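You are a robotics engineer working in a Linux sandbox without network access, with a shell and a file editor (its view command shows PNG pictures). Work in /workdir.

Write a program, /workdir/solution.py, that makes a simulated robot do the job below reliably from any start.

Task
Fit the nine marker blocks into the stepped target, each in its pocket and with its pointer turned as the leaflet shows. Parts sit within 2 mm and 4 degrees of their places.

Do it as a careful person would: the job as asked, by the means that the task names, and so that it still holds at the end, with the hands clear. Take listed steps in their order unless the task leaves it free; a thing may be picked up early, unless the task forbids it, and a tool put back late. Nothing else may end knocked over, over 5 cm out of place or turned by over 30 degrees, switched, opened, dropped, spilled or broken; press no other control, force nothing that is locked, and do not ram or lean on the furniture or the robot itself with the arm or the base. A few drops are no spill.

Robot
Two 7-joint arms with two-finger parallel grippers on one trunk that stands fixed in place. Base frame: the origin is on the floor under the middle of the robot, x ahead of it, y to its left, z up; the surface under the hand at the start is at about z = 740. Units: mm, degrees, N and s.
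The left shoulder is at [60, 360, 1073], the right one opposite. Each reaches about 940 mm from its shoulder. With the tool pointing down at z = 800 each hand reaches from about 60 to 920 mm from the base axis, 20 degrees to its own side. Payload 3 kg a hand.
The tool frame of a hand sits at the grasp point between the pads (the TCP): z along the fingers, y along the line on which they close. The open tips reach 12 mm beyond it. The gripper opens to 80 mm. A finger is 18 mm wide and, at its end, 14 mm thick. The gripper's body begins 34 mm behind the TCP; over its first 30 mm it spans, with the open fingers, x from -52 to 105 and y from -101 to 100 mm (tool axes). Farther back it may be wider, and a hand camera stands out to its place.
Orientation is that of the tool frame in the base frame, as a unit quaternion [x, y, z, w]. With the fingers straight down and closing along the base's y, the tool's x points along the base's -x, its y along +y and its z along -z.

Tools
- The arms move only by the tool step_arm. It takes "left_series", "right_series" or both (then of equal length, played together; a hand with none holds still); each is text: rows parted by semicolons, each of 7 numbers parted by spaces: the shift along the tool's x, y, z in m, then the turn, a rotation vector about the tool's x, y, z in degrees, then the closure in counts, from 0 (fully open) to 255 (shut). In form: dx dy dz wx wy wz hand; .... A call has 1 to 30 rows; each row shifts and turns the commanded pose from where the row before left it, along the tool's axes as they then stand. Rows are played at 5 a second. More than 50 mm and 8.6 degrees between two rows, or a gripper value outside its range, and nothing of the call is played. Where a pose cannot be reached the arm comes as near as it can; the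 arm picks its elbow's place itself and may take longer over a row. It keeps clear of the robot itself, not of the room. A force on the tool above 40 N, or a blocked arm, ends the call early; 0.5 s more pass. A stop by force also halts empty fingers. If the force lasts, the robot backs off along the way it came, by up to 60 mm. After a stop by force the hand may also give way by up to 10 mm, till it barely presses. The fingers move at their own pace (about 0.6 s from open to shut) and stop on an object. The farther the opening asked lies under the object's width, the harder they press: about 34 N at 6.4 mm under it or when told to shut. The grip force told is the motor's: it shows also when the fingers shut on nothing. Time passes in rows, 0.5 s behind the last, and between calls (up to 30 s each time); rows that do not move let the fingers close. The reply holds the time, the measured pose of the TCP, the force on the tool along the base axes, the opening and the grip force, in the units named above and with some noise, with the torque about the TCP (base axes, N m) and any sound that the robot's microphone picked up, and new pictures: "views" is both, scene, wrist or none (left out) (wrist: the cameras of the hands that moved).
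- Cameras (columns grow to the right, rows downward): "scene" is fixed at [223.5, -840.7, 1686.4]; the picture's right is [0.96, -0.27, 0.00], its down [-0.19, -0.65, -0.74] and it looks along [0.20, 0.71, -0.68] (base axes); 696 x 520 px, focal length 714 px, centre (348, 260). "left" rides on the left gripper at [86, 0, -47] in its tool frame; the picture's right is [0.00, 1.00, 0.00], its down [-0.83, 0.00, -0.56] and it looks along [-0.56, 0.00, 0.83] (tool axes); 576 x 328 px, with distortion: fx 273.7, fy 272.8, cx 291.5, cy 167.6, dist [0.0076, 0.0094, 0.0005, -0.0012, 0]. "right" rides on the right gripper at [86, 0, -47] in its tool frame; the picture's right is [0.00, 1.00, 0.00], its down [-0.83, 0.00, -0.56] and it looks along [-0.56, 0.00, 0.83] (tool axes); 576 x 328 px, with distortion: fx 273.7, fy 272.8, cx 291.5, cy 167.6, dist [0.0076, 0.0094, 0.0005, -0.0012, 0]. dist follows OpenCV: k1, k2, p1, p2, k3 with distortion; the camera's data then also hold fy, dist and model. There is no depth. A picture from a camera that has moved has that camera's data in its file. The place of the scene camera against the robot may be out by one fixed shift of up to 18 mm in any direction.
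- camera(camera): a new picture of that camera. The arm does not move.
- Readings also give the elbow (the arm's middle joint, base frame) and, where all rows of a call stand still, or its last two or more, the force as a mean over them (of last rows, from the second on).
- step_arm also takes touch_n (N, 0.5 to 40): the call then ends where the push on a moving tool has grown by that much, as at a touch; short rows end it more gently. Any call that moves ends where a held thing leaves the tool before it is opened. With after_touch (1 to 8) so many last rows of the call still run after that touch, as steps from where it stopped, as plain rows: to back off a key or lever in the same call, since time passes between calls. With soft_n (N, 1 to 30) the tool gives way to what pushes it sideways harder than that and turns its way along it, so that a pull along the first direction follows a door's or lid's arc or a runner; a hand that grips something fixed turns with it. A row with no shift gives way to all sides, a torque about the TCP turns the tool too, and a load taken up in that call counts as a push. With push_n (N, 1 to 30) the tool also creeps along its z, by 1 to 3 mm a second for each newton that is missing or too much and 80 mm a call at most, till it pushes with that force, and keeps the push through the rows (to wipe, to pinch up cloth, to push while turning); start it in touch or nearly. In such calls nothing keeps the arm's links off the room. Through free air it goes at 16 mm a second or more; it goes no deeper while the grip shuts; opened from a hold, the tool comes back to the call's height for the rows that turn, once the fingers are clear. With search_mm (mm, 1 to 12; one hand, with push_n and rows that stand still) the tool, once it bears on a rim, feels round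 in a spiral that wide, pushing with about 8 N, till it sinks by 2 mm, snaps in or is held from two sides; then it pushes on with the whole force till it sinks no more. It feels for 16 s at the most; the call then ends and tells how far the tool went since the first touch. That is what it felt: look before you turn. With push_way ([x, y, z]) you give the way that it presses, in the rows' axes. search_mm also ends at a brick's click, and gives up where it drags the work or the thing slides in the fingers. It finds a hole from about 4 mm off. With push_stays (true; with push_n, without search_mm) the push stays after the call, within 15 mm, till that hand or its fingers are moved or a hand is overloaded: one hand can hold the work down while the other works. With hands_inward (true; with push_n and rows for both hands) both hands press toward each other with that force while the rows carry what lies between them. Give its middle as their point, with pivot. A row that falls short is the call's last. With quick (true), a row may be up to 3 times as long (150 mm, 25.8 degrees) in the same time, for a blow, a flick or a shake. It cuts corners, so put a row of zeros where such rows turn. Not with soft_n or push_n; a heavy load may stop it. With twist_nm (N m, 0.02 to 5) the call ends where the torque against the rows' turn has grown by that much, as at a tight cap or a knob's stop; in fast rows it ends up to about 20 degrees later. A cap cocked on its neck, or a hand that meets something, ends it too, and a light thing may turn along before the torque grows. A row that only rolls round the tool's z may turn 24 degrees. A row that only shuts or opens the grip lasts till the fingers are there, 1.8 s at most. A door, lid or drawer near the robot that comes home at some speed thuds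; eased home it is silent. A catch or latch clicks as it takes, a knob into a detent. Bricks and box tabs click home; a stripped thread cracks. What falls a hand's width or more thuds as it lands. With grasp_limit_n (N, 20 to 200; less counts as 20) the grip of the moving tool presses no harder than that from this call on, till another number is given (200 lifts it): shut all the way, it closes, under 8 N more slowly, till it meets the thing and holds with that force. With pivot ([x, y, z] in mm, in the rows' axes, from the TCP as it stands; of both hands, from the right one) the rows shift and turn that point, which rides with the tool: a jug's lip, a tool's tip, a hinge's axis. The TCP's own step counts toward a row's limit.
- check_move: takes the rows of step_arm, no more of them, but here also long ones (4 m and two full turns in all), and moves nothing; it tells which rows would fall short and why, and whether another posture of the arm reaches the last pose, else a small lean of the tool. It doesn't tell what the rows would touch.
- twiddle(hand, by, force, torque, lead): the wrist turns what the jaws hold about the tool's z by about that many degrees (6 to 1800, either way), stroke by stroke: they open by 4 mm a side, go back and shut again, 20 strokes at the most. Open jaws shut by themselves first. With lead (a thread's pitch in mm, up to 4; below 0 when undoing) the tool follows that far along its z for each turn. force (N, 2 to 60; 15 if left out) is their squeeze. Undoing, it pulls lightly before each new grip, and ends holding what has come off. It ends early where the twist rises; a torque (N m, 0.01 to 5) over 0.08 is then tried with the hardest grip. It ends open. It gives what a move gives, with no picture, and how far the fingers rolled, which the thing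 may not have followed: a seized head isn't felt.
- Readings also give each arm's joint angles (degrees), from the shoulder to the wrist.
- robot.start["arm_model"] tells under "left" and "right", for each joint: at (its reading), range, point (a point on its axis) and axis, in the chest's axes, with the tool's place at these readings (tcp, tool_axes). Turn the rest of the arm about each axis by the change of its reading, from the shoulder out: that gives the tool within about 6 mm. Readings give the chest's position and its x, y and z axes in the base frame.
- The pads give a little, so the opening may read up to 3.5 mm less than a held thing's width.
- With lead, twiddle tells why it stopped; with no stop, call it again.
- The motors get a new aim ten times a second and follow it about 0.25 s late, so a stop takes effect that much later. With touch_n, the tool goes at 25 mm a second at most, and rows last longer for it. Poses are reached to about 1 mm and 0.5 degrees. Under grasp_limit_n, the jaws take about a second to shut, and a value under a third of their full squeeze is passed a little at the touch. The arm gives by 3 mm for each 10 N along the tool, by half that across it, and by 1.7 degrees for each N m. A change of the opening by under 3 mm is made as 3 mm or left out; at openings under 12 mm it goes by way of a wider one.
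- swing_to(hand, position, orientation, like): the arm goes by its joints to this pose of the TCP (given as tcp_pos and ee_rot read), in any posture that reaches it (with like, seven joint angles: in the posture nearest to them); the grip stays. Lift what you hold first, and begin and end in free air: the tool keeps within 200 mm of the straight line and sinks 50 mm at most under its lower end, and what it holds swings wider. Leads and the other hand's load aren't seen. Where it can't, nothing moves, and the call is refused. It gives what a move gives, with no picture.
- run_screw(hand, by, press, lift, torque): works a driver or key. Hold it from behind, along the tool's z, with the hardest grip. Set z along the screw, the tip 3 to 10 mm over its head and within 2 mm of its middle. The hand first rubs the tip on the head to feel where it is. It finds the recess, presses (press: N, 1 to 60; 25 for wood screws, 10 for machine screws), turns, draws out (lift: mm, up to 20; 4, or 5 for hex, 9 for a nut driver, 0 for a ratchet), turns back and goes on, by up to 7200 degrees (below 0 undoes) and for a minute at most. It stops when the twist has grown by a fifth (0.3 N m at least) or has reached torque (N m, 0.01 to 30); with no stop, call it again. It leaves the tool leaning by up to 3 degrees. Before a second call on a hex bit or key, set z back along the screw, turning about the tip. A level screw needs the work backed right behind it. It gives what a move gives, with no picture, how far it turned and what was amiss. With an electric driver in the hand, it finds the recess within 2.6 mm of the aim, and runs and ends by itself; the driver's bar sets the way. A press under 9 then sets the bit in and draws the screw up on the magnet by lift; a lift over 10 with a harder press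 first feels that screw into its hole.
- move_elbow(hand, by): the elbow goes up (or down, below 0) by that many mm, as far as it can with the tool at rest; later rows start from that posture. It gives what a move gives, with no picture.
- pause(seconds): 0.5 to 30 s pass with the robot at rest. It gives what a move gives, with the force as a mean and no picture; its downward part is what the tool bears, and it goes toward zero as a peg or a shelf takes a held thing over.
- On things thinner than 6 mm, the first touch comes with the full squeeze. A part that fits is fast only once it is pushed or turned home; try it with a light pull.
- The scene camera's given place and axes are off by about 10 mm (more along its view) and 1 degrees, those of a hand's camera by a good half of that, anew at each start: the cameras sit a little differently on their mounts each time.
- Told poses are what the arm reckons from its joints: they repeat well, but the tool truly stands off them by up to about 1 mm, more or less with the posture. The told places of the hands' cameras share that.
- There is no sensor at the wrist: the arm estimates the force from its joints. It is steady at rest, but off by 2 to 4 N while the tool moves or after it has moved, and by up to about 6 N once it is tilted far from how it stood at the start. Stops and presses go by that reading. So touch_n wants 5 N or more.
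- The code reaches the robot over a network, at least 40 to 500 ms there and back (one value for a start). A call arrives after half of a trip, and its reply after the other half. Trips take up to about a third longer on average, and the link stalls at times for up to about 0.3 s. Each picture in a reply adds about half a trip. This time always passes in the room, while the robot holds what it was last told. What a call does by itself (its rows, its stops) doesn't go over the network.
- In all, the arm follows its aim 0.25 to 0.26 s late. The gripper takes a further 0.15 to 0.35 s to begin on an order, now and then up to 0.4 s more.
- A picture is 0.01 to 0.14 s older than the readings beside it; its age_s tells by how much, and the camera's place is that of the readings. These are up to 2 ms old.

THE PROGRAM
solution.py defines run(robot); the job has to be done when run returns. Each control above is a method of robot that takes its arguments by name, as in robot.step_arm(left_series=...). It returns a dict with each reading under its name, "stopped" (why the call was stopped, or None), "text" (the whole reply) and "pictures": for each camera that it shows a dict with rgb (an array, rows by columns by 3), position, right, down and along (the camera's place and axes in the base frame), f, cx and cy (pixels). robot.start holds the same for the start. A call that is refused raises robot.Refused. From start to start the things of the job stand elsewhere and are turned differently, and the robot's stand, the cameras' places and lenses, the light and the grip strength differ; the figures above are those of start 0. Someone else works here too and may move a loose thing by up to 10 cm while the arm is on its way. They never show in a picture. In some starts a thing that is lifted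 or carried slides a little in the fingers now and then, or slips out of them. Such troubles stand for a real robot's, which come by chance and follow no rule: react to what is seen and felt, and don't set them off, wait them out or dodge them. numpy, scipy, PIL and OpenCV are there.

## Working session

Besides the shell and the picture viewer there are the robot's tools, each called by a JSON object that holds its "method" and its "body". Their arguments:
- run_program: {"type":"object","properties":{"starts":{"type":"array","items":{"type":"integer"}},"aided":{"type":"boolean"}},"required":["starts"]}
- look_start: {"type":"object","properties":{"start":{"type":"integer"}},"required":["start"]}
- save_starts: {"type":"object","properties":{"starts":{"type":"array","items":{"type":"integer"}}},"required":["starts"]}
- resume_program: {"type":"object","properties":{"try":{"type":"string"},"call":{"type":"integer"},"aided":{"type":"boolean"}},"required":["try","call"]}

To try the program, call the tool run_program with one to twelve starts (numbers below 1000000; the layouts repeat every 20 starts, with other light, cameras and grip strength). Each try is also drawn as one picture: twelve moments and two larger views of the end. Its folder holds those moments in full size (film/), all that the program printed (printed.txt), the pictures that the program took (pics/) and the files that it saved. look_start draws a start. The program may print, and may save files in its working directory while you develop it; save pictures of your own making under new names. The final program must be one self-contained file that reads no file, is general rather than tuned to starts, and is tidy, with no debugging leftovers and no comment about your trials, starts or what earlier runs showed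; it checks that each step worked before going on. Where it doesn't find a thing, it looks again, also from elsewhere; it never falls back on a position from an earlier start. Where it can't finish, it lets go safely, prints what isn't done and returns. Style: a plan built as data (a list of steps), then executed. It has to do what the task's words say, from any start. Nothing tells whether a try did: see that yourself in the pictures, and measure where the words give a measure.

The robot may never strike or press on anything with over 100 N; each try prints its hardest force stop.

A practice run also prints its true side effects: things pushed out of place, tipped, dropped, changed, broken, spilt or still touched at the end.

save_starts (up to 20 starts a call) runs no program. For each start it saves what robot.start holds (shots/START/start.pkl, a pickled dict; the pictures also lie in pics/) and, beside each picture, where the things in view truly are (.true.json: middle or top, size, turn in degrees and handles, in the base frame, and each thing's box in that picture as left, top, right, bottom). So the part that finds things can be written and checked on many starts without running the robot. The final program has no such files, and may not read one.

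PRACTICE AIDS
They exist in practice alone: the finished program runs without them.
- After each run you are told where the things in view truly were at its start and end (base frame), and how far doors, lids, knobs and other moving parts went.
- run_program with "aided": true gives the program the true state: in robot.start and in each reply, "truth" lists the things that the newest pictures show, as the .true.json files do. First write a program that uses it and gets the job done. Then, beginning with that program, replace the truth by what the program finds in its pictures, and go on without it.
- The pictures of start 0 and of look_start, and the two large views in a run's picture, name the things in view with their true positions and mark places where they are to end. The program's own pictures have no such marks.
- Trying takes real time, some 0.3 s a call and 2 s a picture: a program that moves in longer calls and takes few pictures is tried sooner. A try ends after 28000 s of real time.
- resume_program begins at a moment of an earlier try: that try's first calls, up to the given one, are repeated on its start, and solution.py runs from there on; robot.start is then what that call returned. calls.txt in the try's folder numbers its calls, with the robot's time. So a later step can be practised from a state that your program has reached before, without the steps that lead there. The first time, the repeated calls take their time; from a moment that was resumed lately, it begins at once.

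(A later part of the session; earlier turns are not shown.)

```bash
cd /workdir && cat src/1_basics.py src/2_vision.py
```

```text
"""Fit the nine marker blocks into the stepped target, as its leaflet shows.

Lengths are in mm, angles in degrees; a pose is a 4 x 4 matrix.
  Target frame:  on the bench under the middle pocket, x up the steps, y to the left.
  Block frame:   in the middle of the printed face, x along the pointer, z out of that face.
  Leaflet frame: on the bench in the middle of the leaflet's front foot, x to its back.
"""
from collections import namedtuple
from contextlib import suppress
from functools import lru_cache
from itertools import product

import cv2
import numpy as np
from scipy.ndimage import map_coordinates, maximum_filter
from scipy.optimize import least_squares
from scipy.spatial.transform import Rotation

# ---------------------------------------------------------------------------------------------
# The kit
# ---------------------------------------------------------------------------------------------

BACK, MIDDLE, FRONT = 1, 0, -1
LEFT, CENTRE, RIGHT = 1, 0, -1
AWAY, LEFTWARD, NEARWARD, RIGHTWARD = 0, 90, 180, -90

Slot = namedtuple("Slot", "row column pointer")

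# The leaflet's view from above, in the order of its steps.
LEAFLET = {
    "teal": Slot(BACK, RIGHT, LEFTWARD),
    "red": Slot(BACK, CENTRE, RIGHTWARD),
    "pink": Slot(BACK, LEFT, AWAY),
    "brown": Slot(MIDDLE, RIGHT, LEFTWARD),
    "blue": Slot(MIDDLE, CENTRE, NEARWARD),
    "yellow": Slot(MIDDLE, LEFT, RIGHTWARD),
    "purple": Slot(FRONT, RIGHT, NEARWARD),
    "orange": Slot(FRONT, CENTRE, AWAY),
    "green": Slot(FRONT, LEFT, LEFTWARD),
}

WHITE, BLACK = (225, 225, 222), (48, 48, 48)
Artwork = namedtuple("Artwork", "body pointer code")

# Each block's colour, its pointer's colour and its marker's cells, read with the pointer up.
ARTWORK = {
    "teal": Artwork((55, 160, 160), WHITE, "01110 01001 01110 10000 01001"),
    "red": Artwork((200, 58, 55), WHITE, "10000 01001 01001 10111 01001"),
    "pink": Artwork((230, 145, 175), BLACK, "01110 10111 01001 01001 10111"),
    "brown": Artwork((128, 80, 48), WHITE, "10111 10000 01001 01110 10000"),
    "blue": Artwork((58, 115, 205), WHITE, "01001 01110 10000 10000 10111"),
    "yellow": Artwork((232, 208, 70), BLACK, "01001 10111 10000 01110 01001"),
    "purple": Artwork((112, 70, 170), WHITE, "10111 01001 01110 10000 10111"),
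    "orange": Artwork((230, 125, 48), WHITE, "10000 10111 01110 10000 01001"),
    "green": Artwork((58, 150, 78), WHITE, "10000 10000 10111 01001 01110"),
}

BENCH_Z = 740.0
BLOCK_HALF, BLOCK_HEIGHT, BLOCK_CHAMFER = 20.0, 24.0, 0.95
MARKER_CELL, MARKER_X = 3.0, -5.0
POINTER_BASE, POINTER_TIP = 9.0, 18.3
ROW_PITCH, COLUMN_PITCH = 56.0, 70.0
STEP_HALF_WIDTH, MIDDLE_STEP, STEP_RISE = 97.0, 28.0, 16.0
RIM_HALF, RIM_HEIGHT = 24.7, 9.0
LEAFLET_HALF_WIDTH, LEAFLET_LENGTH, LEAFLET_DEPTH, LEAFLET_LEAN = 210.0, 297.0, 193.0, 27.0


# ---------------------------------------------------------------------------------------------
# Poses and boxes
# ---------------------------------------------------------------------------------------------

def pose_of(rotation, position):
    pose = np.eye(4)
    pose[:3, :3], pose[:3, 3] = rotation, position
    return pose


def step(x=0.0, y=0.0, z=0.0, rx=0.0, ry=0.0, rz=0.0):
    """The pose of a shift and a rotation vector."""
    return pose_of(cv2.Rodrigues(np.radians([float(rx), ry, rz]))[0], (x, y, z))


def raised(pose, height):
    return step(z=height) @ pose


def step_between(start, end):
    """The arguments of step() that lead from one pose to another, in the axes of the first."""
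    change = np.linalg.inv(start) @ end
    return np.r_[change[:3, 3], Rotation.from_matrix(change[:3, :3]).as_rotvec(degrees=True)]


def gap(start, end):
    """Distance and angle between two poses."""
    change = step_between(start, end)
    return np.linalg.norm(change[:3]), np.linalg.norm(change[3:])


def is_near(start, end, distance, angle):
    far, turned = gap(start, end)
    return far <= distance and turned <= angle


def transform(pose, points):
    return points @ np.swapaxes(pose[..., :3, :3], -1, -2) + pose[..., None, :3, 3]


def heading(pose):
    return np.degrees(np.arctan2(pose[1, 0], pose[0, 0]))


def wrap(angle):
    return (angle + 180.0) % 360.0 - 180.0


def spread(limit, pitch):
    """Values that far apart from -limit to limit, with zero among them."""
    count = int(limit / pitch)
    return np.arange(-count, count + 1) * pitch


Box = namedtuple("Box", "pose half")


def box(frame, low, high):
    low, high = np.array(low, float), np.array(high, float)
    return Box(frame @ step(*(low + high) / 2), (high - low) / 2)


def stacked(boxes):
    return np.array([b.pose for b in boxes]), np.array([b.half for b in boxes])


def hidden(points, eye, boxes):
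    """Which points have a box between them and the eye."""
    poses, half = stacked(boxes)
    local, half = transform(np.linalg.inv(poses), np.vstack([points, eye])), half[:, None] - 0.2
    start, ray = local[:, :-1], local[:, -1:] - local[:, :-1] + 1e-9
    first, second = (-half - start) / ray, (half - start) / ray
    enters, leaves = np.minimum(first, second).max(2), np.maximum(first, second).min(2)
    return ((leaves > np.maximum(enters, 0)) & (enters < 1)).any(0)


def clearance(some, others, enough=30.0):
    """The room between two sets of boxes, up to what is enough; zero or less where they meet."""
    (poses, half), (other_poses, other_half) = stacked(some), stacked(others)
    relative = np.linalg.inv(other_poses) @ poses[:, None]
    extent = (np.abs(relative[..., :3, :3]) @ half[:, None, :, None])[..., 0]
    i, j = np.nonzero((np.abs(relative[..., :3, 3]) - extent - other_half).max(2) < enough)
    if len(i) == 0:
        return enough
    edges, offset = relative[i, j, :3, :3].swapaxes(1, 2), relative[i, j, :3, 3:]
    faces = np.broadcast_to(np.eye(3), edges.shape)
    crossed = np.cross(edges[:, None], faces[:, :, None]).reshape(-1, 9, 3)
    axes = np.concatenate([faces, edges, crossed], 1)
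    axes = axes / np.maximum(np.linalg.norm(axes, axis=2, keepdims=True), 1e-6)
    apart = (np.abs(axes @ offset) - np.abs(axes @ edges.swapaxes(1, 2)) @ half[i, :, None]
             - np.abs(axes) @ other_half[j, :, None])
    return min(enough, apart.max(1).min())


def placed(pose, boxes):
    return [Box(pose @ b.pose, b.half) for b in boxes]


def floor_height(row):
    return MIDDLE_STEP + row * STEP_RISE


def seat(colour):
    """Where a block belongs, in the target's frame."""
    row, column, pointer = LEAFLET[colour]
    return step(row * ROW_PITCH, column * COLUMN_PITCH, floor_height(row) + BLOCK_HEIGHT,
                rz=pointer)


BLOCK_CORNERS = np.array(list(product(*[(-BLOCK_HALF, BLOCK_HALF)] * 2, (-BLOCK_HEIGHT, 0))))
BLOCK_MIDDLE, TURNED_OVER = step(z=-BLOCK_HEIGHT / 2), step(z=-BLOCK_HEIGHT, rx=180)


def block_box(pose):
    return box(pose, BLOCK_CORNERS[0], BLOCK_CORNERS[-1])


def tilt(pose):
    return np.degrees(np.arccos(np.clip(pose[2, 2], -1, 1)))


def target_boxes(target):
    boxes = []
    for row in (FRONT, MIDDLE, BACK):
        floor = target @ step(row * ROW_PITCH, 0, floor_height(row))
        boxes.append(box(floor, (-ROW_PITCH / 2, -STEP_HALF_WIDTH, -floor_height(row)),
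                         (ROW_PITCH / 2, STEP_HALF_WIDTH, 0)))
        boxes += [box(floor @ step(y=column * COLUMN_PITCH), (-RIM_HALF, -RIM_HALF, 0),
                      (RIM_HALF, RIM_HALF, RIM_HEIGHT)) for column in (LEFT, CENTRE, RIGHT)]
    return boxes


def leaflet_boxes(leaflet):
    """The leaning card and its prop, with some room to spare all round."""
    half = LEAFLET_HALF_WIDTH + 6
    return [box(leaflet @ step(ry=LEAFLET_LEAN), (-6, -half, 0), (40, half, LEAFLET_LENGTH + 6)),
            box(leaflet, (70, -half, 0), (LEAFLET_DEPTH, half, 130))]


def beyond_mat_boxes(target):
    """What lies round the target's mat: the wall, and other kits with their own leaflets."""
    return [box(target, (420, -900, 0), (500, 900, 900)),
            box(target, (-100, 316, 0), (55, 900, 30)),
            box(target, (-270, -900, 0), (0, -360, 20)),
            box(target, (-5, -900, 0), (120, -331, 59)),
            *leaflet_boxes(target @ step(190, 605)), *leaflet_boxes(target @ step(152, -610))]


@lru_cache(None)
def finger_boxes(opening):
    """The two fingers, which thicken toward their roots, in the tool's frame."""
    sections = ((9, 17, -2, 12), (11, 22, -18, -2), (11, 27, -34, -18))
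    return [box(step(rz=turn), (-half, opening / 2, root), (half, opening / 2 + thickness, tip))
            for turn, (half, thickness, root, tip) in product((0, 180), sections)]


# The gripper's body, its hub, its camera, the wrist's fittings and the wrist, in the tool's frame.
BODY_BOXES = [box(step(), (-24, -103, -110), (24, 103, -34)),
              box(step(), (-52, -32, -110), (32, 32, -34)),
              box(step(), (30, -24, -95), (105, 24, -34)),
              box(step(), (-40, -104, -155), (40, 104, -105)),
              box(step(), (-54, -54, -290), (54, 54, -105))]

# ---------------------------------------------------------------------------------------------
# Pictures, and fitting a model's edges to them
# ---------------------------------------------------------------------------------------------

class View:
    """A hand camera's picture. It shares the hand's calibration, also one that comes later."""

    def __init__(self, hand, picture):
        self.hand, self.tool, self.opening = hand, hand.pose, hand.opening
        self.raw = np.asarray(picture["rgb"])
        self.focal = np.array([picture["f"], picture.get("fy", picture["f"])])
        self.centre = np.array([picture["cx"], picture["cy"]])
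        self.lens = picture.get("dist", np.zeros(5))

    @property
    def camera(self):
        return self.tool @ self.hand.mount

    @property
    def eye(self):
        return self.camera[:3, 3]

    def rgb(self):
        return self.raw.astype(np.float32) * self.hand.white_gain

    def brightness(self):
        return np.sqrt(self.rgb().mean(2) / 40)

    def light(self):
        """The brightness as the lens blurs it, so that strong edges keep their places."""
        return (self.rgb().mean(2) / 200) ** 1.8

    def tint(self, colour):
        """How much of a block's colour each pixel has: about 1 on its lit face, 0 on grey."""
        hue = np.float32(ARTWORK[colour].body) - np.float32(np.mean(ARTWORK[colour].body))
        return self.rgb() @ (hue / (hue @ hue))

    def project(self, points):
        local = transform(np.linalg.inv(self.camera), points)
        depth = np.maximum(local[..., 2], 1.0)
        x, y = np.clip(local[..., 0] / depth, -2, 2), np.clip(local[..., 1] / depth, -2, 2)
        k1, k2, p1, p2, k3 = self.lens
        r2 = x * x + y * y
        radial = 1 + r2 * (k1 + r2 * (k2 + r2 * k3))
        bent = np.stack([x * radial + 2 * p1 * x * y + p2 * (r2 + 2 * x * x),
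                         y * radial + 2 * p2 * x * y + p1 * (r2 + 2 * y * y)], -1)
        return bent * self.focal + self.centre

    def frames(self, pixels, margin=3):
        size = np.array(self.raw.shape[1::-1])
        return ((pixels >= margin) & (pixels <= size - 1 - margin)).all(-1)

    def sees(self, points, boxes=()):
        inner = self.opening / 2 - 1
        fingers = [box(self.tool @ step(rz=turn), (-13, inner, -50), (13, inner + 24, 15))
                   for turn in (0, 180)]
        return self.frames(self.project(points)) & ~hidden(points, self.eye, [*boxes, *fingers])

    def flatten(self, plane, size, pitch):
        """The picture laid onto a square of a plane (rows along x), and its cells' coordinates."""
        cells = spread(size / 2, pitch)
        fine = (cells[:, None] + np.array([-0.25, 0.25]) * pitch).ravel()
        grid = np.stack(np.meshgrid(fine, fine, [0.0], indexing="ij"), -1)[:, :, 0]
        pixels = self.project(transform(plane, grid)).astype(np.float32)
        flat = cv2.remap(self.rgb(), pixels, None, cv2.INTER_LINEAR)
        return cv2.resize(flat, (len(cells),) * 2, interpolation=cv2.INTER_AREA), cells


def sample(image, pixels, order=1):
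    return map_coordinates(image, [pixels[..., 1], pixels[..., 0]], order=order, mode="nearest")


# Points on a model's edges: where each is, which way its edge runs, which way the picture's
# value rises across it, and the number of the picture's layer in which it does so.
Edges = namedtuple("Edges", "at along rise layer")


def edges_of(lines, pitch):
    """Edge points along lines given as (start, end, rise, layer)."""
    points = []
    for start, end, rise, layer in lines:
        start, run = np.array(start, float), np.subtract(end, start)
        count = max(1, round(np.linalg.norm(run) / pitch))
        points += [(start + run * (i + 0.5) / count, run / np.linalg.norm(run), rise, layer)
                   for i in range(count)]
    return Edges(*map(np.array, zip(*points)))


def in_sight(view, edges, pose, boxes):
    """The edge points that can be seen, together with a little of what lies round them."""
    across = np.cross(edges.along, edges.rise)
    across *= np.sign(across @ pose[:3, :3].T @ (view.eye - pose[:3, 3]))[:, None]
    keep = view.sees(transform(pose, edges.at), boxes)
    keep &= view.sees(transform(pose, edges.at - edges.rise + across), boxes)
    return Edges(*(part[keep] for part in edges))


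def edge_pixels(view, edges, pose):
    """Each edge point's pixel, and the unit step across the edge toward its higher side."""
    pixels = view.project(transform(pose, edges.at))
    run = view.project(transform(pose, edges.at + 0.1 * edges.along)) - pixels
    rise = view.project(transform(pose, edges.at + 0.1 * edges.rise)) - pixels
    normals = np.c_[-run[:, 1], run[:, 0]] / np.linalg.norm(run, axis=1)[:, None]
    return pixels, normals * np.sign((normals * rise).sum(1))[:, None]


def read_layers(layers, edges, pixels, order=1):
    """Each edge point's own layer at its pixels; the first axis counts the points."""
    values = np.zeros(pixels.shape[:-1])
    for number, layer in enumerate(layers):
        own = edges.layer == number
        values[own] = sample(layer, pixels[own], order)
    return values


def score_poses(view, layers, edges, poses, width, ceiling):
    """For each pose, the mean rise across the model's edges, taken over so many pixels."""
    layers = [cv2.GaussianBlur(layer, (0, 0), width / 2) for layer in layers]
    normals = edge_pixels(view, edges, poses[len(poses) // 2])[1][:, None] * width / 2
    scores = []
    for some in np.array_split(poses, len(poses) // 500 + 1):
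        pixels = view.project(transform(some, edges.at)).swapaxes(0, 1)
        rise = (read_layers(layers, edges, pixels + normals)
                - read_layers(layers, edges, pixels - normals))
        scores.append((np.clip(rise, -ceiling, ceiling) * view.frames(pixels)).mean(0))
    return np.concatenate(scores)


def pose_grid(pose, about, **ranges):
    """A pose, changed in the axes of another by every combination of step()'s arguments."""
< truncated lines 361-427 >
...FRONT, MIDDLE, BACK):
        floor = np.array([row * ROW_PITCH, 0, floor_height(row)])
        sides = [(floor + STEP_HALF_WIDTH * out, out) for out in SIDEWAYS[1::2]]
        sides += [(floor + (0, column * COLUMN_PITCH, RIM_HEIGHT) + RIM_HALF * out, out)
                  for column, out in product((LEFT, CENTRE, RIGHT), SIDEWAYS)]
        for middle, out in sides:
            span = (RIM_HALF - 3) * np.cross(UP, out)
            lines.append((middle - span, middle + span, -out, 0))
    return edges_of(lines, 4.0)


def spot_target(view):
    """The target's rough pose, as a pale rectangle on the dark mat, and how well that matches."""
    pitch = 4.0
    plane = step(view.eye[0] + 120, view.eye[1], BENCH_Z + MIDDLE_STEP)
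    flat, cells = view.flatten(plane, 800, pitch)
    pale = np.log(flat.min(2) + 20)
    pale[flat.max(2) == 0] = np.median(pale[flat.max(2) > 0])
    patch = np.stack(np.meshgrid(*[spread(140, pitch)] * 2, indexing="ij"), -1)
    best = (-1.0, None)
    for turn in spread(40, 4):
        local = np.abs(patch @ step(rz=turn)[:2, :2])
        beyond = (local - (1.5 * ROW_PITCH + 2, STEP_HALF_WIDTH)).max(2)
        match = cv2.matchTemplate(pale, np.float32(beyond < 0), cv2.TM_CCOEFF_NORMED,
                                  mask=np.float32(beyond < 28))
        match[~(np.abs(match) <= 1)] = -1
        i, j = np.add(np.unravel_index(match.argmax(), match.shape), len(patch) // 2)
        if match.max() > best[0]:
            best = (match.max(), plane @ step(cells[i], cells[j], -MIDDLE_STEP, rz=turn))
    return best


def fit_target(view, guess, boxes, rough=False):
    """The target's pose by its edges. A rough guess may be some 25 mm out, else a few."""
    def edges_at(pose):
        return in_sight(view, target_edges(), pose, target_boxes(pose) + boxes)

    layers = [view.brightness()]
    if not rough:
        return fit_edges(view, layers, edges_at, guess, guess, view.tool,
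                         (2, 2, 2, 0.4, 0.4, 0.4), (6, 4, 2.5, 2))
    edges = Edges(*(part[::3] for part in edges_at(guess)))
    if len(edges.at) < 12:
        return Fit(guess, 0.0, 0)
    poses = pose_grid(guess, guess, x=spread(27, 3), y=spread(27, 3), z=spread(12, 6),
                      rz=spread(5, 2.5))
    scores, fits = score_poses(view, layers, edges, poses, 5, 0.2), []
    for _ in range(5):
        pose = poses[scores.argmax()]
        scores[np.linalg.norm(poses[:, :2, 3] - pose[:2, 3], axis=1) < 5] = -1
        fits.append(fit_edges(view, layers, edges_at, pose, pose, pose, (9, 9, 9, 2, 2, 3),
                              (6, 5, 4, 3, 2, 2)))
    return max(fits, key=lambda fit: fit.support)


@lru_cache(None)
def leaflet_edges():
    """The leaflet's foot and the lower ends of its sides: white card against the dark mat."""
    slope = step(ry=LEAFLET_LEAN)[:3, 2]
    corner = np.array([0, LEAFLET_HALF_WIDTH, 0])
    lines = [(-corner, corner, slope, 0)]
    for sign in (1, -1):
        lines += [(sign * corner, sign * corner + 60 * slope, -sign * SIDEWAYS[1], 0)] * 2
    return edges_of(lines, 14.0)


def find_leaflet(views, target):
    """The leaflet's pose behind the target; None if it stands out in none of the views."""
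    pose = target @ step(x=190)
    for x, x_pitch, y, y_pitch, turn, turn_pitch, width in ((120, 6, 180, 12, 36, 3, 10),
                                                            (7, 1, 12, 2, 2, 0.5, 3)):
        poses = pose_grid(pose, pose, x=spread(x, x_pitch), y=spread(y, y_pitch),
                          rz=spread(turn, turn_pitch))
        scores = np.array([score_poses(view, [np.log(view.rgb().min(2) + 20)], leaflet_edges(),
                                       poses, width, 0.4) for view in views])
        best = scores.sum(0).argmax()
        pose = poses[best]
    return pose if scores[:, best].max() > 0.24 else None


# ---------------------------------------------------------------------------------------------
# Finding the blocks
# ---------------------------------------------------------------------------------------------

MATCH_PITCH, MATCH_TURNS = 1.5, np.arange(0.0, 360.0, 5.0)
MATCH_CELLS = spread(BLOCK_HALF, MATCH_PITCH)
MATCH_RADIUS = np.hypot(*np.meshgrid(MATCH_CELLS, MATCH_CELLS))
MATCH_DISC = MATCH_RADIUS < BLOCK_HALF - 1


def marker_cells(colour):
    """The marker with its black border and a white ring, 1 for white; rows run against x."""
    code = [[int(bit) for bit in word] for word in ARTWORK[colour].code.split()]
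    return np.pad(np.pad(code, 1), 1, constant_values=1)


def paint(colour, x, y):
    """The colours of a block's printed face at these points."""
    art = ARTWORK[colour]
    row, column = 4.5 - (x - MARKER_X) / MARKER_CELL, 4.5 - y / MARKER_CELL
    on_marker = (np.abs(row - 4.5) < 4) & (np.abs(column - 4.5) < 4)
    white = marker_cells(colour)[row[on_marker].astype(int), column[on_marker].astype(int)]
    face = np.full((*x.shape, 3), art.body, np.float32)
    face[(x > POINTER_BASE) & (np.abs(y) < POINTER_TIP - x)] = art.pointer
    face[on_marker] = np.where(white[:, None], WHITE, BLACK)
    return face


def normalise(patches):
    """Patches (..., points, 3) as unit vectors, each channel less its mean."""
    flat = (patches - patches.mean(-2, keepdims=True)).reshape(*patches.shape[:-2], -1)
    return flat / (np.linalg.norm(flat, axis=-1, keepdims=True) + 1e-6)


@lru_cache(None)
def face_patterns():
    """Every block's face in every turn, slightly blurred: (blocks x turns, values)."""
    fine = (MATCH_CELLS[:, None] + np.array([-1, 0, 1]) * MATCH_PITCH / 3).ravel()
    grid = np.stack(np.meshgrid(fine, fine, indexing="ij"), -1)
    faces = []
    for colour, turn in product(ARTWORK, MATCH_TURNS):
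        face = paint(colour, *np.moveaxis(grid @ step(rz=turn)[:2, :2], -1, 0))
        faces.append(cv2.GaussianBlur(face, (0, 0), 2.2)[1::3, 1::3][MATCH_DISC])
    return normalise(np.array(faces))


Sighting = namedtuple("Sighting", "colour pose match")


def spot_blocks(view, plane, size):
    """The printed faces that lie in a square of a plane, the best matches first."""
    flat, cells = view.flatten(plane, size + 60, MATCH_PITCH)
    vivid = (flat.max(2) - flat.min(2)) / (flat.max(2) + 20)
    ring, core = np.float32((MATCH_RADIUS > 14) & MATCH_DISC), np.float32(MATCH_RADIUS < 7)
    likely = cv2.filter2D(vivid, -1, ring / ring.sum() - core / core.sum())
    half, play = len(MATCH_CELLS) // 2, 6
    peaks = (likely == maximum_filter(likely, 11)) & (likely > 0.06)
    places = [place for place in np.argwhere(peaks)
              if half + play <= place.min() and place.max() < len(cells) - half - play]
    windows = np.lib.stride_tricks.sliding_window_view(flat, MATCH_DISC.shape, (0, 1))
    sightings = []
    for i, j in sorted(places, key=lambda place: -likely[tuple(place)])[:50]:
        near = windows[i - half - play:i - half + play + 1, j - half - play:j - half + play + 1]
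        match = normalise(near[..., MATCH_DISC].swapaxes(-1, -2)) @ face_patterns().T
        di, dj, pattern = np.unravel_index(match.argmax(), match.shape)
        number, turn = divmod(pattern, len(MATCH_TURNS))
        pose = plane @ step(cells[i + di - play], cells[j + dj - play], rz=MATCH_TURNS[turn])
        sightings.append(Sighting(list(ARTWORK)[number], pose, match.max()))
    return sorted(sightings, key=lambda sighting: -sighting.match)


@lru_cache(None)
def print_lines(colour):
    """The borders between the marker's black and white cells."""
    cells, lines = marker_cells(colour), []
    for (row, column), white in np.ndenumerate(cells[1:-1, 1:-1]):
        middle = np.array([MARKER_X + (3 - row) * MARKER_CELL, (3 - column) * MARKER_CELL, 0])
        for out in SIDEWAYS:
            if not white and cells[row + 1 - int(out[0]), column + 1 - int(out[1])]:
                border, span = middle + out * MARKER_CELL / 2, np.cross(UP, out)
                lines.append((border - span, border + span, out, 0))
    return lines


def block_edges(view, colour, pose):
    """A block's outline against what is behind it and, if that faces the camera, its print."""
    half = np.array([BLOCK_HALF, BLOCK_HALF, BLOCK_HEIGHT / 2])
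    centre = np.array([0, 0, -BLOCK_HEIGHT / 2])
    eye = transform(np.linalg.inv(pose), view.eye[None])[0] - centre
    faces = [*SIDEWAYS, UP, -UP]
    facing = [(eye - half * out) @ out / np.linalg.norm(eye - half * out) for out in faces]
    lines = list(print_lines(colour)) if facing[4] > 0.35 else []
    for (shown, toward), (other, away) in product(zip(faces, facing), repeat=2):
        if toward > 0.15 and away < 0 and shown @ other == 0:
            middle, along = centre + half * (shown + other), np.cross(shown, other)
            if along[2] == 0:
                middle -= BLOCK_CHAMFER * (shown if toward > -away else other)
            lines.append((middle - (half - 2) * along, middle + (half - 2) * along, -other, 1))
    return edges_of(lines, 2.0)


def fit_block(view, colour, expected, about, doubt, play, boxes=()):
    """A block's pose by its edges, begun where it is expected and at the best place within play."""
    def edges_at(pose):
        return in_sight(view, block_edges(view, colour, pose), pose, boxes)

    edges = edges_at(expected)
    if len(edges.at) < 12:
        return Fit(expected, 0.0, 0)
    layers = [view.light(), view.tint(colour)]
    pixels_a_mm = view.focal[0] / np.linalg.norm(view.eye - expected[:3, 3])
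    reaches = np.clip(np.array([2.0, 1.5, 1.0, 0.7]) * pixels_a_mm, 1.5, 7)
    poses = pose_grid(expected, about, **play)
    scores = score_poses(view, layers, edges, poses, max(2, 1.6 * pixels_a_mm), 0.15)
    fits = [fit_edges(view, layers, edges_at, start, expected, about, doubt, reaches)
            for start in (expected, poses[scores.argmax()])]
    return max(fits, key=lambda fit: fit.support)


def fit_held_block(view, colour, expected):
    """The pose of a block between the pads, where it may have slid and turned."""
    play = dict(x=spread(12, 1.5), z=spread(15, 1.5), ry=spread(28, 4))
    return fit_block(view, colour, expected, view.tool @ step(z=7), (6, 1, 6, 0.7, 8, 1), play)


def fit_resting_block(view, colour, expected, boxes):
    """The pose of a block that lies within a few mm of where it is expected."""
    doubt = (4, 4, 4, 4, 4, 4)
    if tilt(expected) < 6:
        expected, doubt = step(*expected[:3, 3], rz=heading(expected)), (5, 5, 1, 2, 2, 5)
        if abs(expected[2, 3] - BENCH_Z - BLOCK_HEIGHT) < 4:
            expected[2, 3] = BENCH_Z + BLOCK_HEIGHT
    play = dict(x=spread(5, 1.25), y=spread(5, 1.25), rz=spread(4, 4))
    return fit_block(view, colour, expected, expected, doubt, play, boxes)


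# ---------------------------------------------------------------------------------------------
# Finding a block that has fallen, whichever way up it lies
# ---------------------------------------------------------------------------------------------

def hue_and_saturation(colour):
    return cv2.cvtColor(np.float32([[ARTWORK[colour].body]]), cv2.COLOR_RGB2HSV)[0, 0, :2]


def patches(view, colour, shapes):
    """The pixels of each patch of a block's colour, the largest first, outside convex shapes."""
    hue, saturation = hue_and_saturation(colour)
    hsv = cv2.cvtColor(cv2.GaussianBlur(view.rgb(), (0, 0), 0.7), cv2.COLOR_RGB2HSV)
    mask = np.uint8((np.abs(wrap(hsv[..., 0] - hue)) < 12) & (hsv[..., 1] > 0.5 * saturation)
                    & (hsv[..., 2] > 30))
    for points in shapes:
        cv2.fillConvexPoly(mask, cv2.convexHull(np.int32(view.project(points).round())), 0)
    mask = cv2.morphologyEx(mask, cv2.MORPH_OPEN, np.ones((3, 3), np.uint8))
    count, labels = cv2.connectedComponents(cv2.dilate(mask, np.ones((7, 7), np.uint8)))
    found = [np.argwhere(labels * mask == label)[:, ::-1] for label in range(1, count)]
    return sorted((pixels for pixels in found if len(pixels) > 80), key=len, reverse=True)


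def intersect(views, outlines):
    """The point, a little above the bench, that lies in the middle of a patch in each view."""
    middles = [(pixels.min(0) + pixels.max(0)) / 2 for pixels in outlines]
    height = BENCH_Z + BLOCK_HEIGHT

    def misses(point):
        return np.r_[np.ravel([view.project(point[None])[0] - middle
                               for view, middle in zip(views, middles)]), (point[2] - height) / 30]

    return least_squares(misses, (*views[0].eye[:2], height)).x


def fit_outlines(views, outlines):
    """The pose of a block whose outline in each view is that of a patch; None if there is none."""
    ways = np.array([step(rz=turn)[:2, 0] for turn in range(0, 360, 15)]).T
    extents = np.array([(pixels @ ways).max(0) for pixels in outlines])

    def misses(poses):
        corners = transform(poses @ np.linalg.inv(BLOCK_MIDDLE), BLOCK_CORNERS)
        return np.stack([(view.project(corners) @ ways).max(-2) for view in views], -2) - extents

    middle = step(*intersect(views, outlines))
    poses = np.array([middle @ step(rz=turn) @ step(rx=slope) @ step(rz=spin) for turn, slope, spin
                      in product(range(0, 360, 15), range(0, 91, 10), range(0, 90, 15))])
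    unshifted = misses(poses) @ (np.eye(len(ways.T)) - np.linalg.pinv(ways) @ ways)
    fits = [(least_squares(lambda values, pose=pose: misses(pose @ step(*values)).ravel(),
                           np.zeros(6), loss="cauchy", f_scale=1.5, max_nfev=40), pose)
            for pose in poses[np.abs(unshifted).sum((1, 2)).argsort()[:120:8]]]
    fit, pose = min(fits, key=lambda pair: pair[0].cost)
    if np.median(np.abs(fit.fun)) > 1.5:
        return None
    return pose @ step(*fit.x) @ np.linalg.inv(BLOCK_MIDDLE)


def orient_print(views, colour, pose):
    """The same shape with its print where it is seen, or else on the large face that is hidden."""
    def facing(face, view):
        return face[:3, 2] @ (view.eye - face[:3, 3]) / np.linalg.norm(view.eye - face[:3, 3])

    faces = (pose, pose @ TURNED_OVER)
    sightings = [(sighting.match, face @ step(rz=90 * round(turn / 90)))
                 for face, view in product(faces, views) if facing(face, view) > 0.3
                 for sighting in spot_blocks(view, face, 40) if sighting.colour == colour
                 for turn in step_between(face, sighting.pose)[5:]]
    match, seen = max(sightings, key=lambda pair: pair[0], default=(0, None))
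    if match > 0.55:
        return seen
    return min(faces, key=lambda face: max(facing(face, view) for view in views))


def fit_fallen_block(views, colour, shape, boxes):
    """A block's pose from the rough one of its shape, made exact where its print is in view."""
    pose = orient_print(views, colour, shape)
    play = dict(x=spread(4, 2), y=spread(4, 2), rx=spread(8, 4), ry=spread(8, 4))
    fits = [fit_block(view, colour, pose, pose, (3, 3, 3, 8, 8, 5), play, boxes) for view in views]
    best = max(fits, key=lambda fit: fit.support * fit.points)
    return best.pose if best.support > 0.8 and best.points > 80 else pose
```

```bash
cd /workdir && sed -n 125,205p src/2_vision.py
```

```text
                - read_layers(layers, edges, pixels - normals))
        scores.append((np.clip(rise, -ceiling, ceiling) * view.frames(pixels)).mean(0))
    return np.concatenate(scores)


def pose_grid(pose, about, **ranges):
    """A pose, changed in the axes of another by every combination of step()'s arguments."""
    relative = np.linalg.inv(about) @ pose
    changes = [step(**dict(zip(ranges, values))) for values in product(*ranges.values())]
    return about @ np.array(changes) @ relative


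def match_edges(view, layers, edges, pose, reach):
    """For each edge point: the steepest rise within reach, its normal and a weight for it."""
    pixels, normals = edge_pixels(view, edges, pose)
    offsets = spread(reach + 0.5, 0.25)
    profile = read_layers(layers, edges, pixels[:, None] + offsets[:, None] * normals[:, None], 3)
    slope, offsets = profile[:, 4:] - profile[:, :-4], offsets[2:-2]
    peak = (slope * np.exp(-0.5 * (offsets / reach) ** 2)).argmax(1)
    inner = np.clip(peak, 1, len(offsets) - 2)
    before, top, after = (slope[np.arange(len(peak)), inner + i] for i in (-1, 0, 1))
    vertex = np.clip(0.5 * (before - after) / np.minimum(before - 2 * top + after, -1e-9), -2, 2)
    weight = np.clip((top - 0.012) / 0.04, 0, 1) * (peak == inner)
    return pixels + (offsets[inner] + 0.25 * vertex)[:, None] * normals, normals, weight


Fit = namedtuple("Fit", "pose support points")


def fit_edges(view, layers, edges_at, pose, expected, about, doubt, reaches):
    """Bring a model's edges onto those of the picture, starting from a pose.

    The result may depart from the expected pose by about `doubt` (step()'s six arguments, in
    the axes of `about`). Its support is the share of the edge points that found their edge.
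    """
    layers = [cv2.GaussianBlur(layer, (0, 0), 0.6) for layer in layers]
    relative = np.linalg.inv(about) @ expected
    change = step_between(about, pose @ np.linalg.inv(relative))
    for reach in reaches:
        edges = edges_at(pose)
        if len(edges.at) < 12:
            return Fit(pose, 0.0, len(edges.at))
        found, normals, weight = match_edges(view, layers, edges, pose, reach)

        def misses(values):
            pixels = view.project(transform(about @ step(*values) @ relative, edges.at))
            return ((pixels - found) * normals).sum(1)

        for _ in range(4):
            miss = misses(change)
            slopes = np.stack([misses(change + nudge / 100) - miss for nudge in np.eye(6)], 1) * 100
            trust = 2 * weight / (1 + (miss / (0.25 * reach)) ** 2)
            pull = 1 / np.square(doubt)
            change = change - np.linalg.solve((slopes.T * trust) @ slopes + np.diag(pull),
                                              (slopes.T * trust) @ miss + pull * change)
        pose = about @ step(*change) @ relative
    return Fit(pose, np.mean((weight > 0.2) & (np.abs(misses(change)) < 0.8)), len(edges.at))


# ---------------------------------------------------------------------------------------------
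# Finding the target and the leaflet
# ---------------------------------------------------------------------------------------------

SIDEWAYS = [np.array(way, float) for way in ((1, 0, 0), (0, 1, 0), (-1, 0, 0), (0, -1, 0))]
UP = np.array([0.0, 0.0, 1.0])


@lru_cache(None)
def target_edges():
    """The outer top edges of the rims, and the target's outline in front and at the sides."""
    brink = np.array([-1.5 * ROW_PITCH, 0, floor_height(FRONT)])
    span = (STEP_HALF_WIDTH - 3) * SIDEWAYS[1]
    lines = [(brink - span, brink + span, SIDEWAYS[0], 0)]
    for row in (FRONT, MIDDLE, BACK):
        floor = np.array([row * ROW_PITCH, 0, floor_height(row)])
        sides = [(floor + STEP_HALF_WIDTH * out, out) for out in SIDEWAYS[1::2]]
        sides += [(floor + (0, column * COLUMN_PITCH, RIM_HEIGHT) + RIM_HALF * out, out)
                  for column, out in product((LEFT, CENTRE, RIGHT), SIDEWAYS)]
        for middle, out in sides:
            span = (RIM_HALF - 3) * np.cross(UP, out)
            lines.append((middle - span, middle + span, -out, 0))
```

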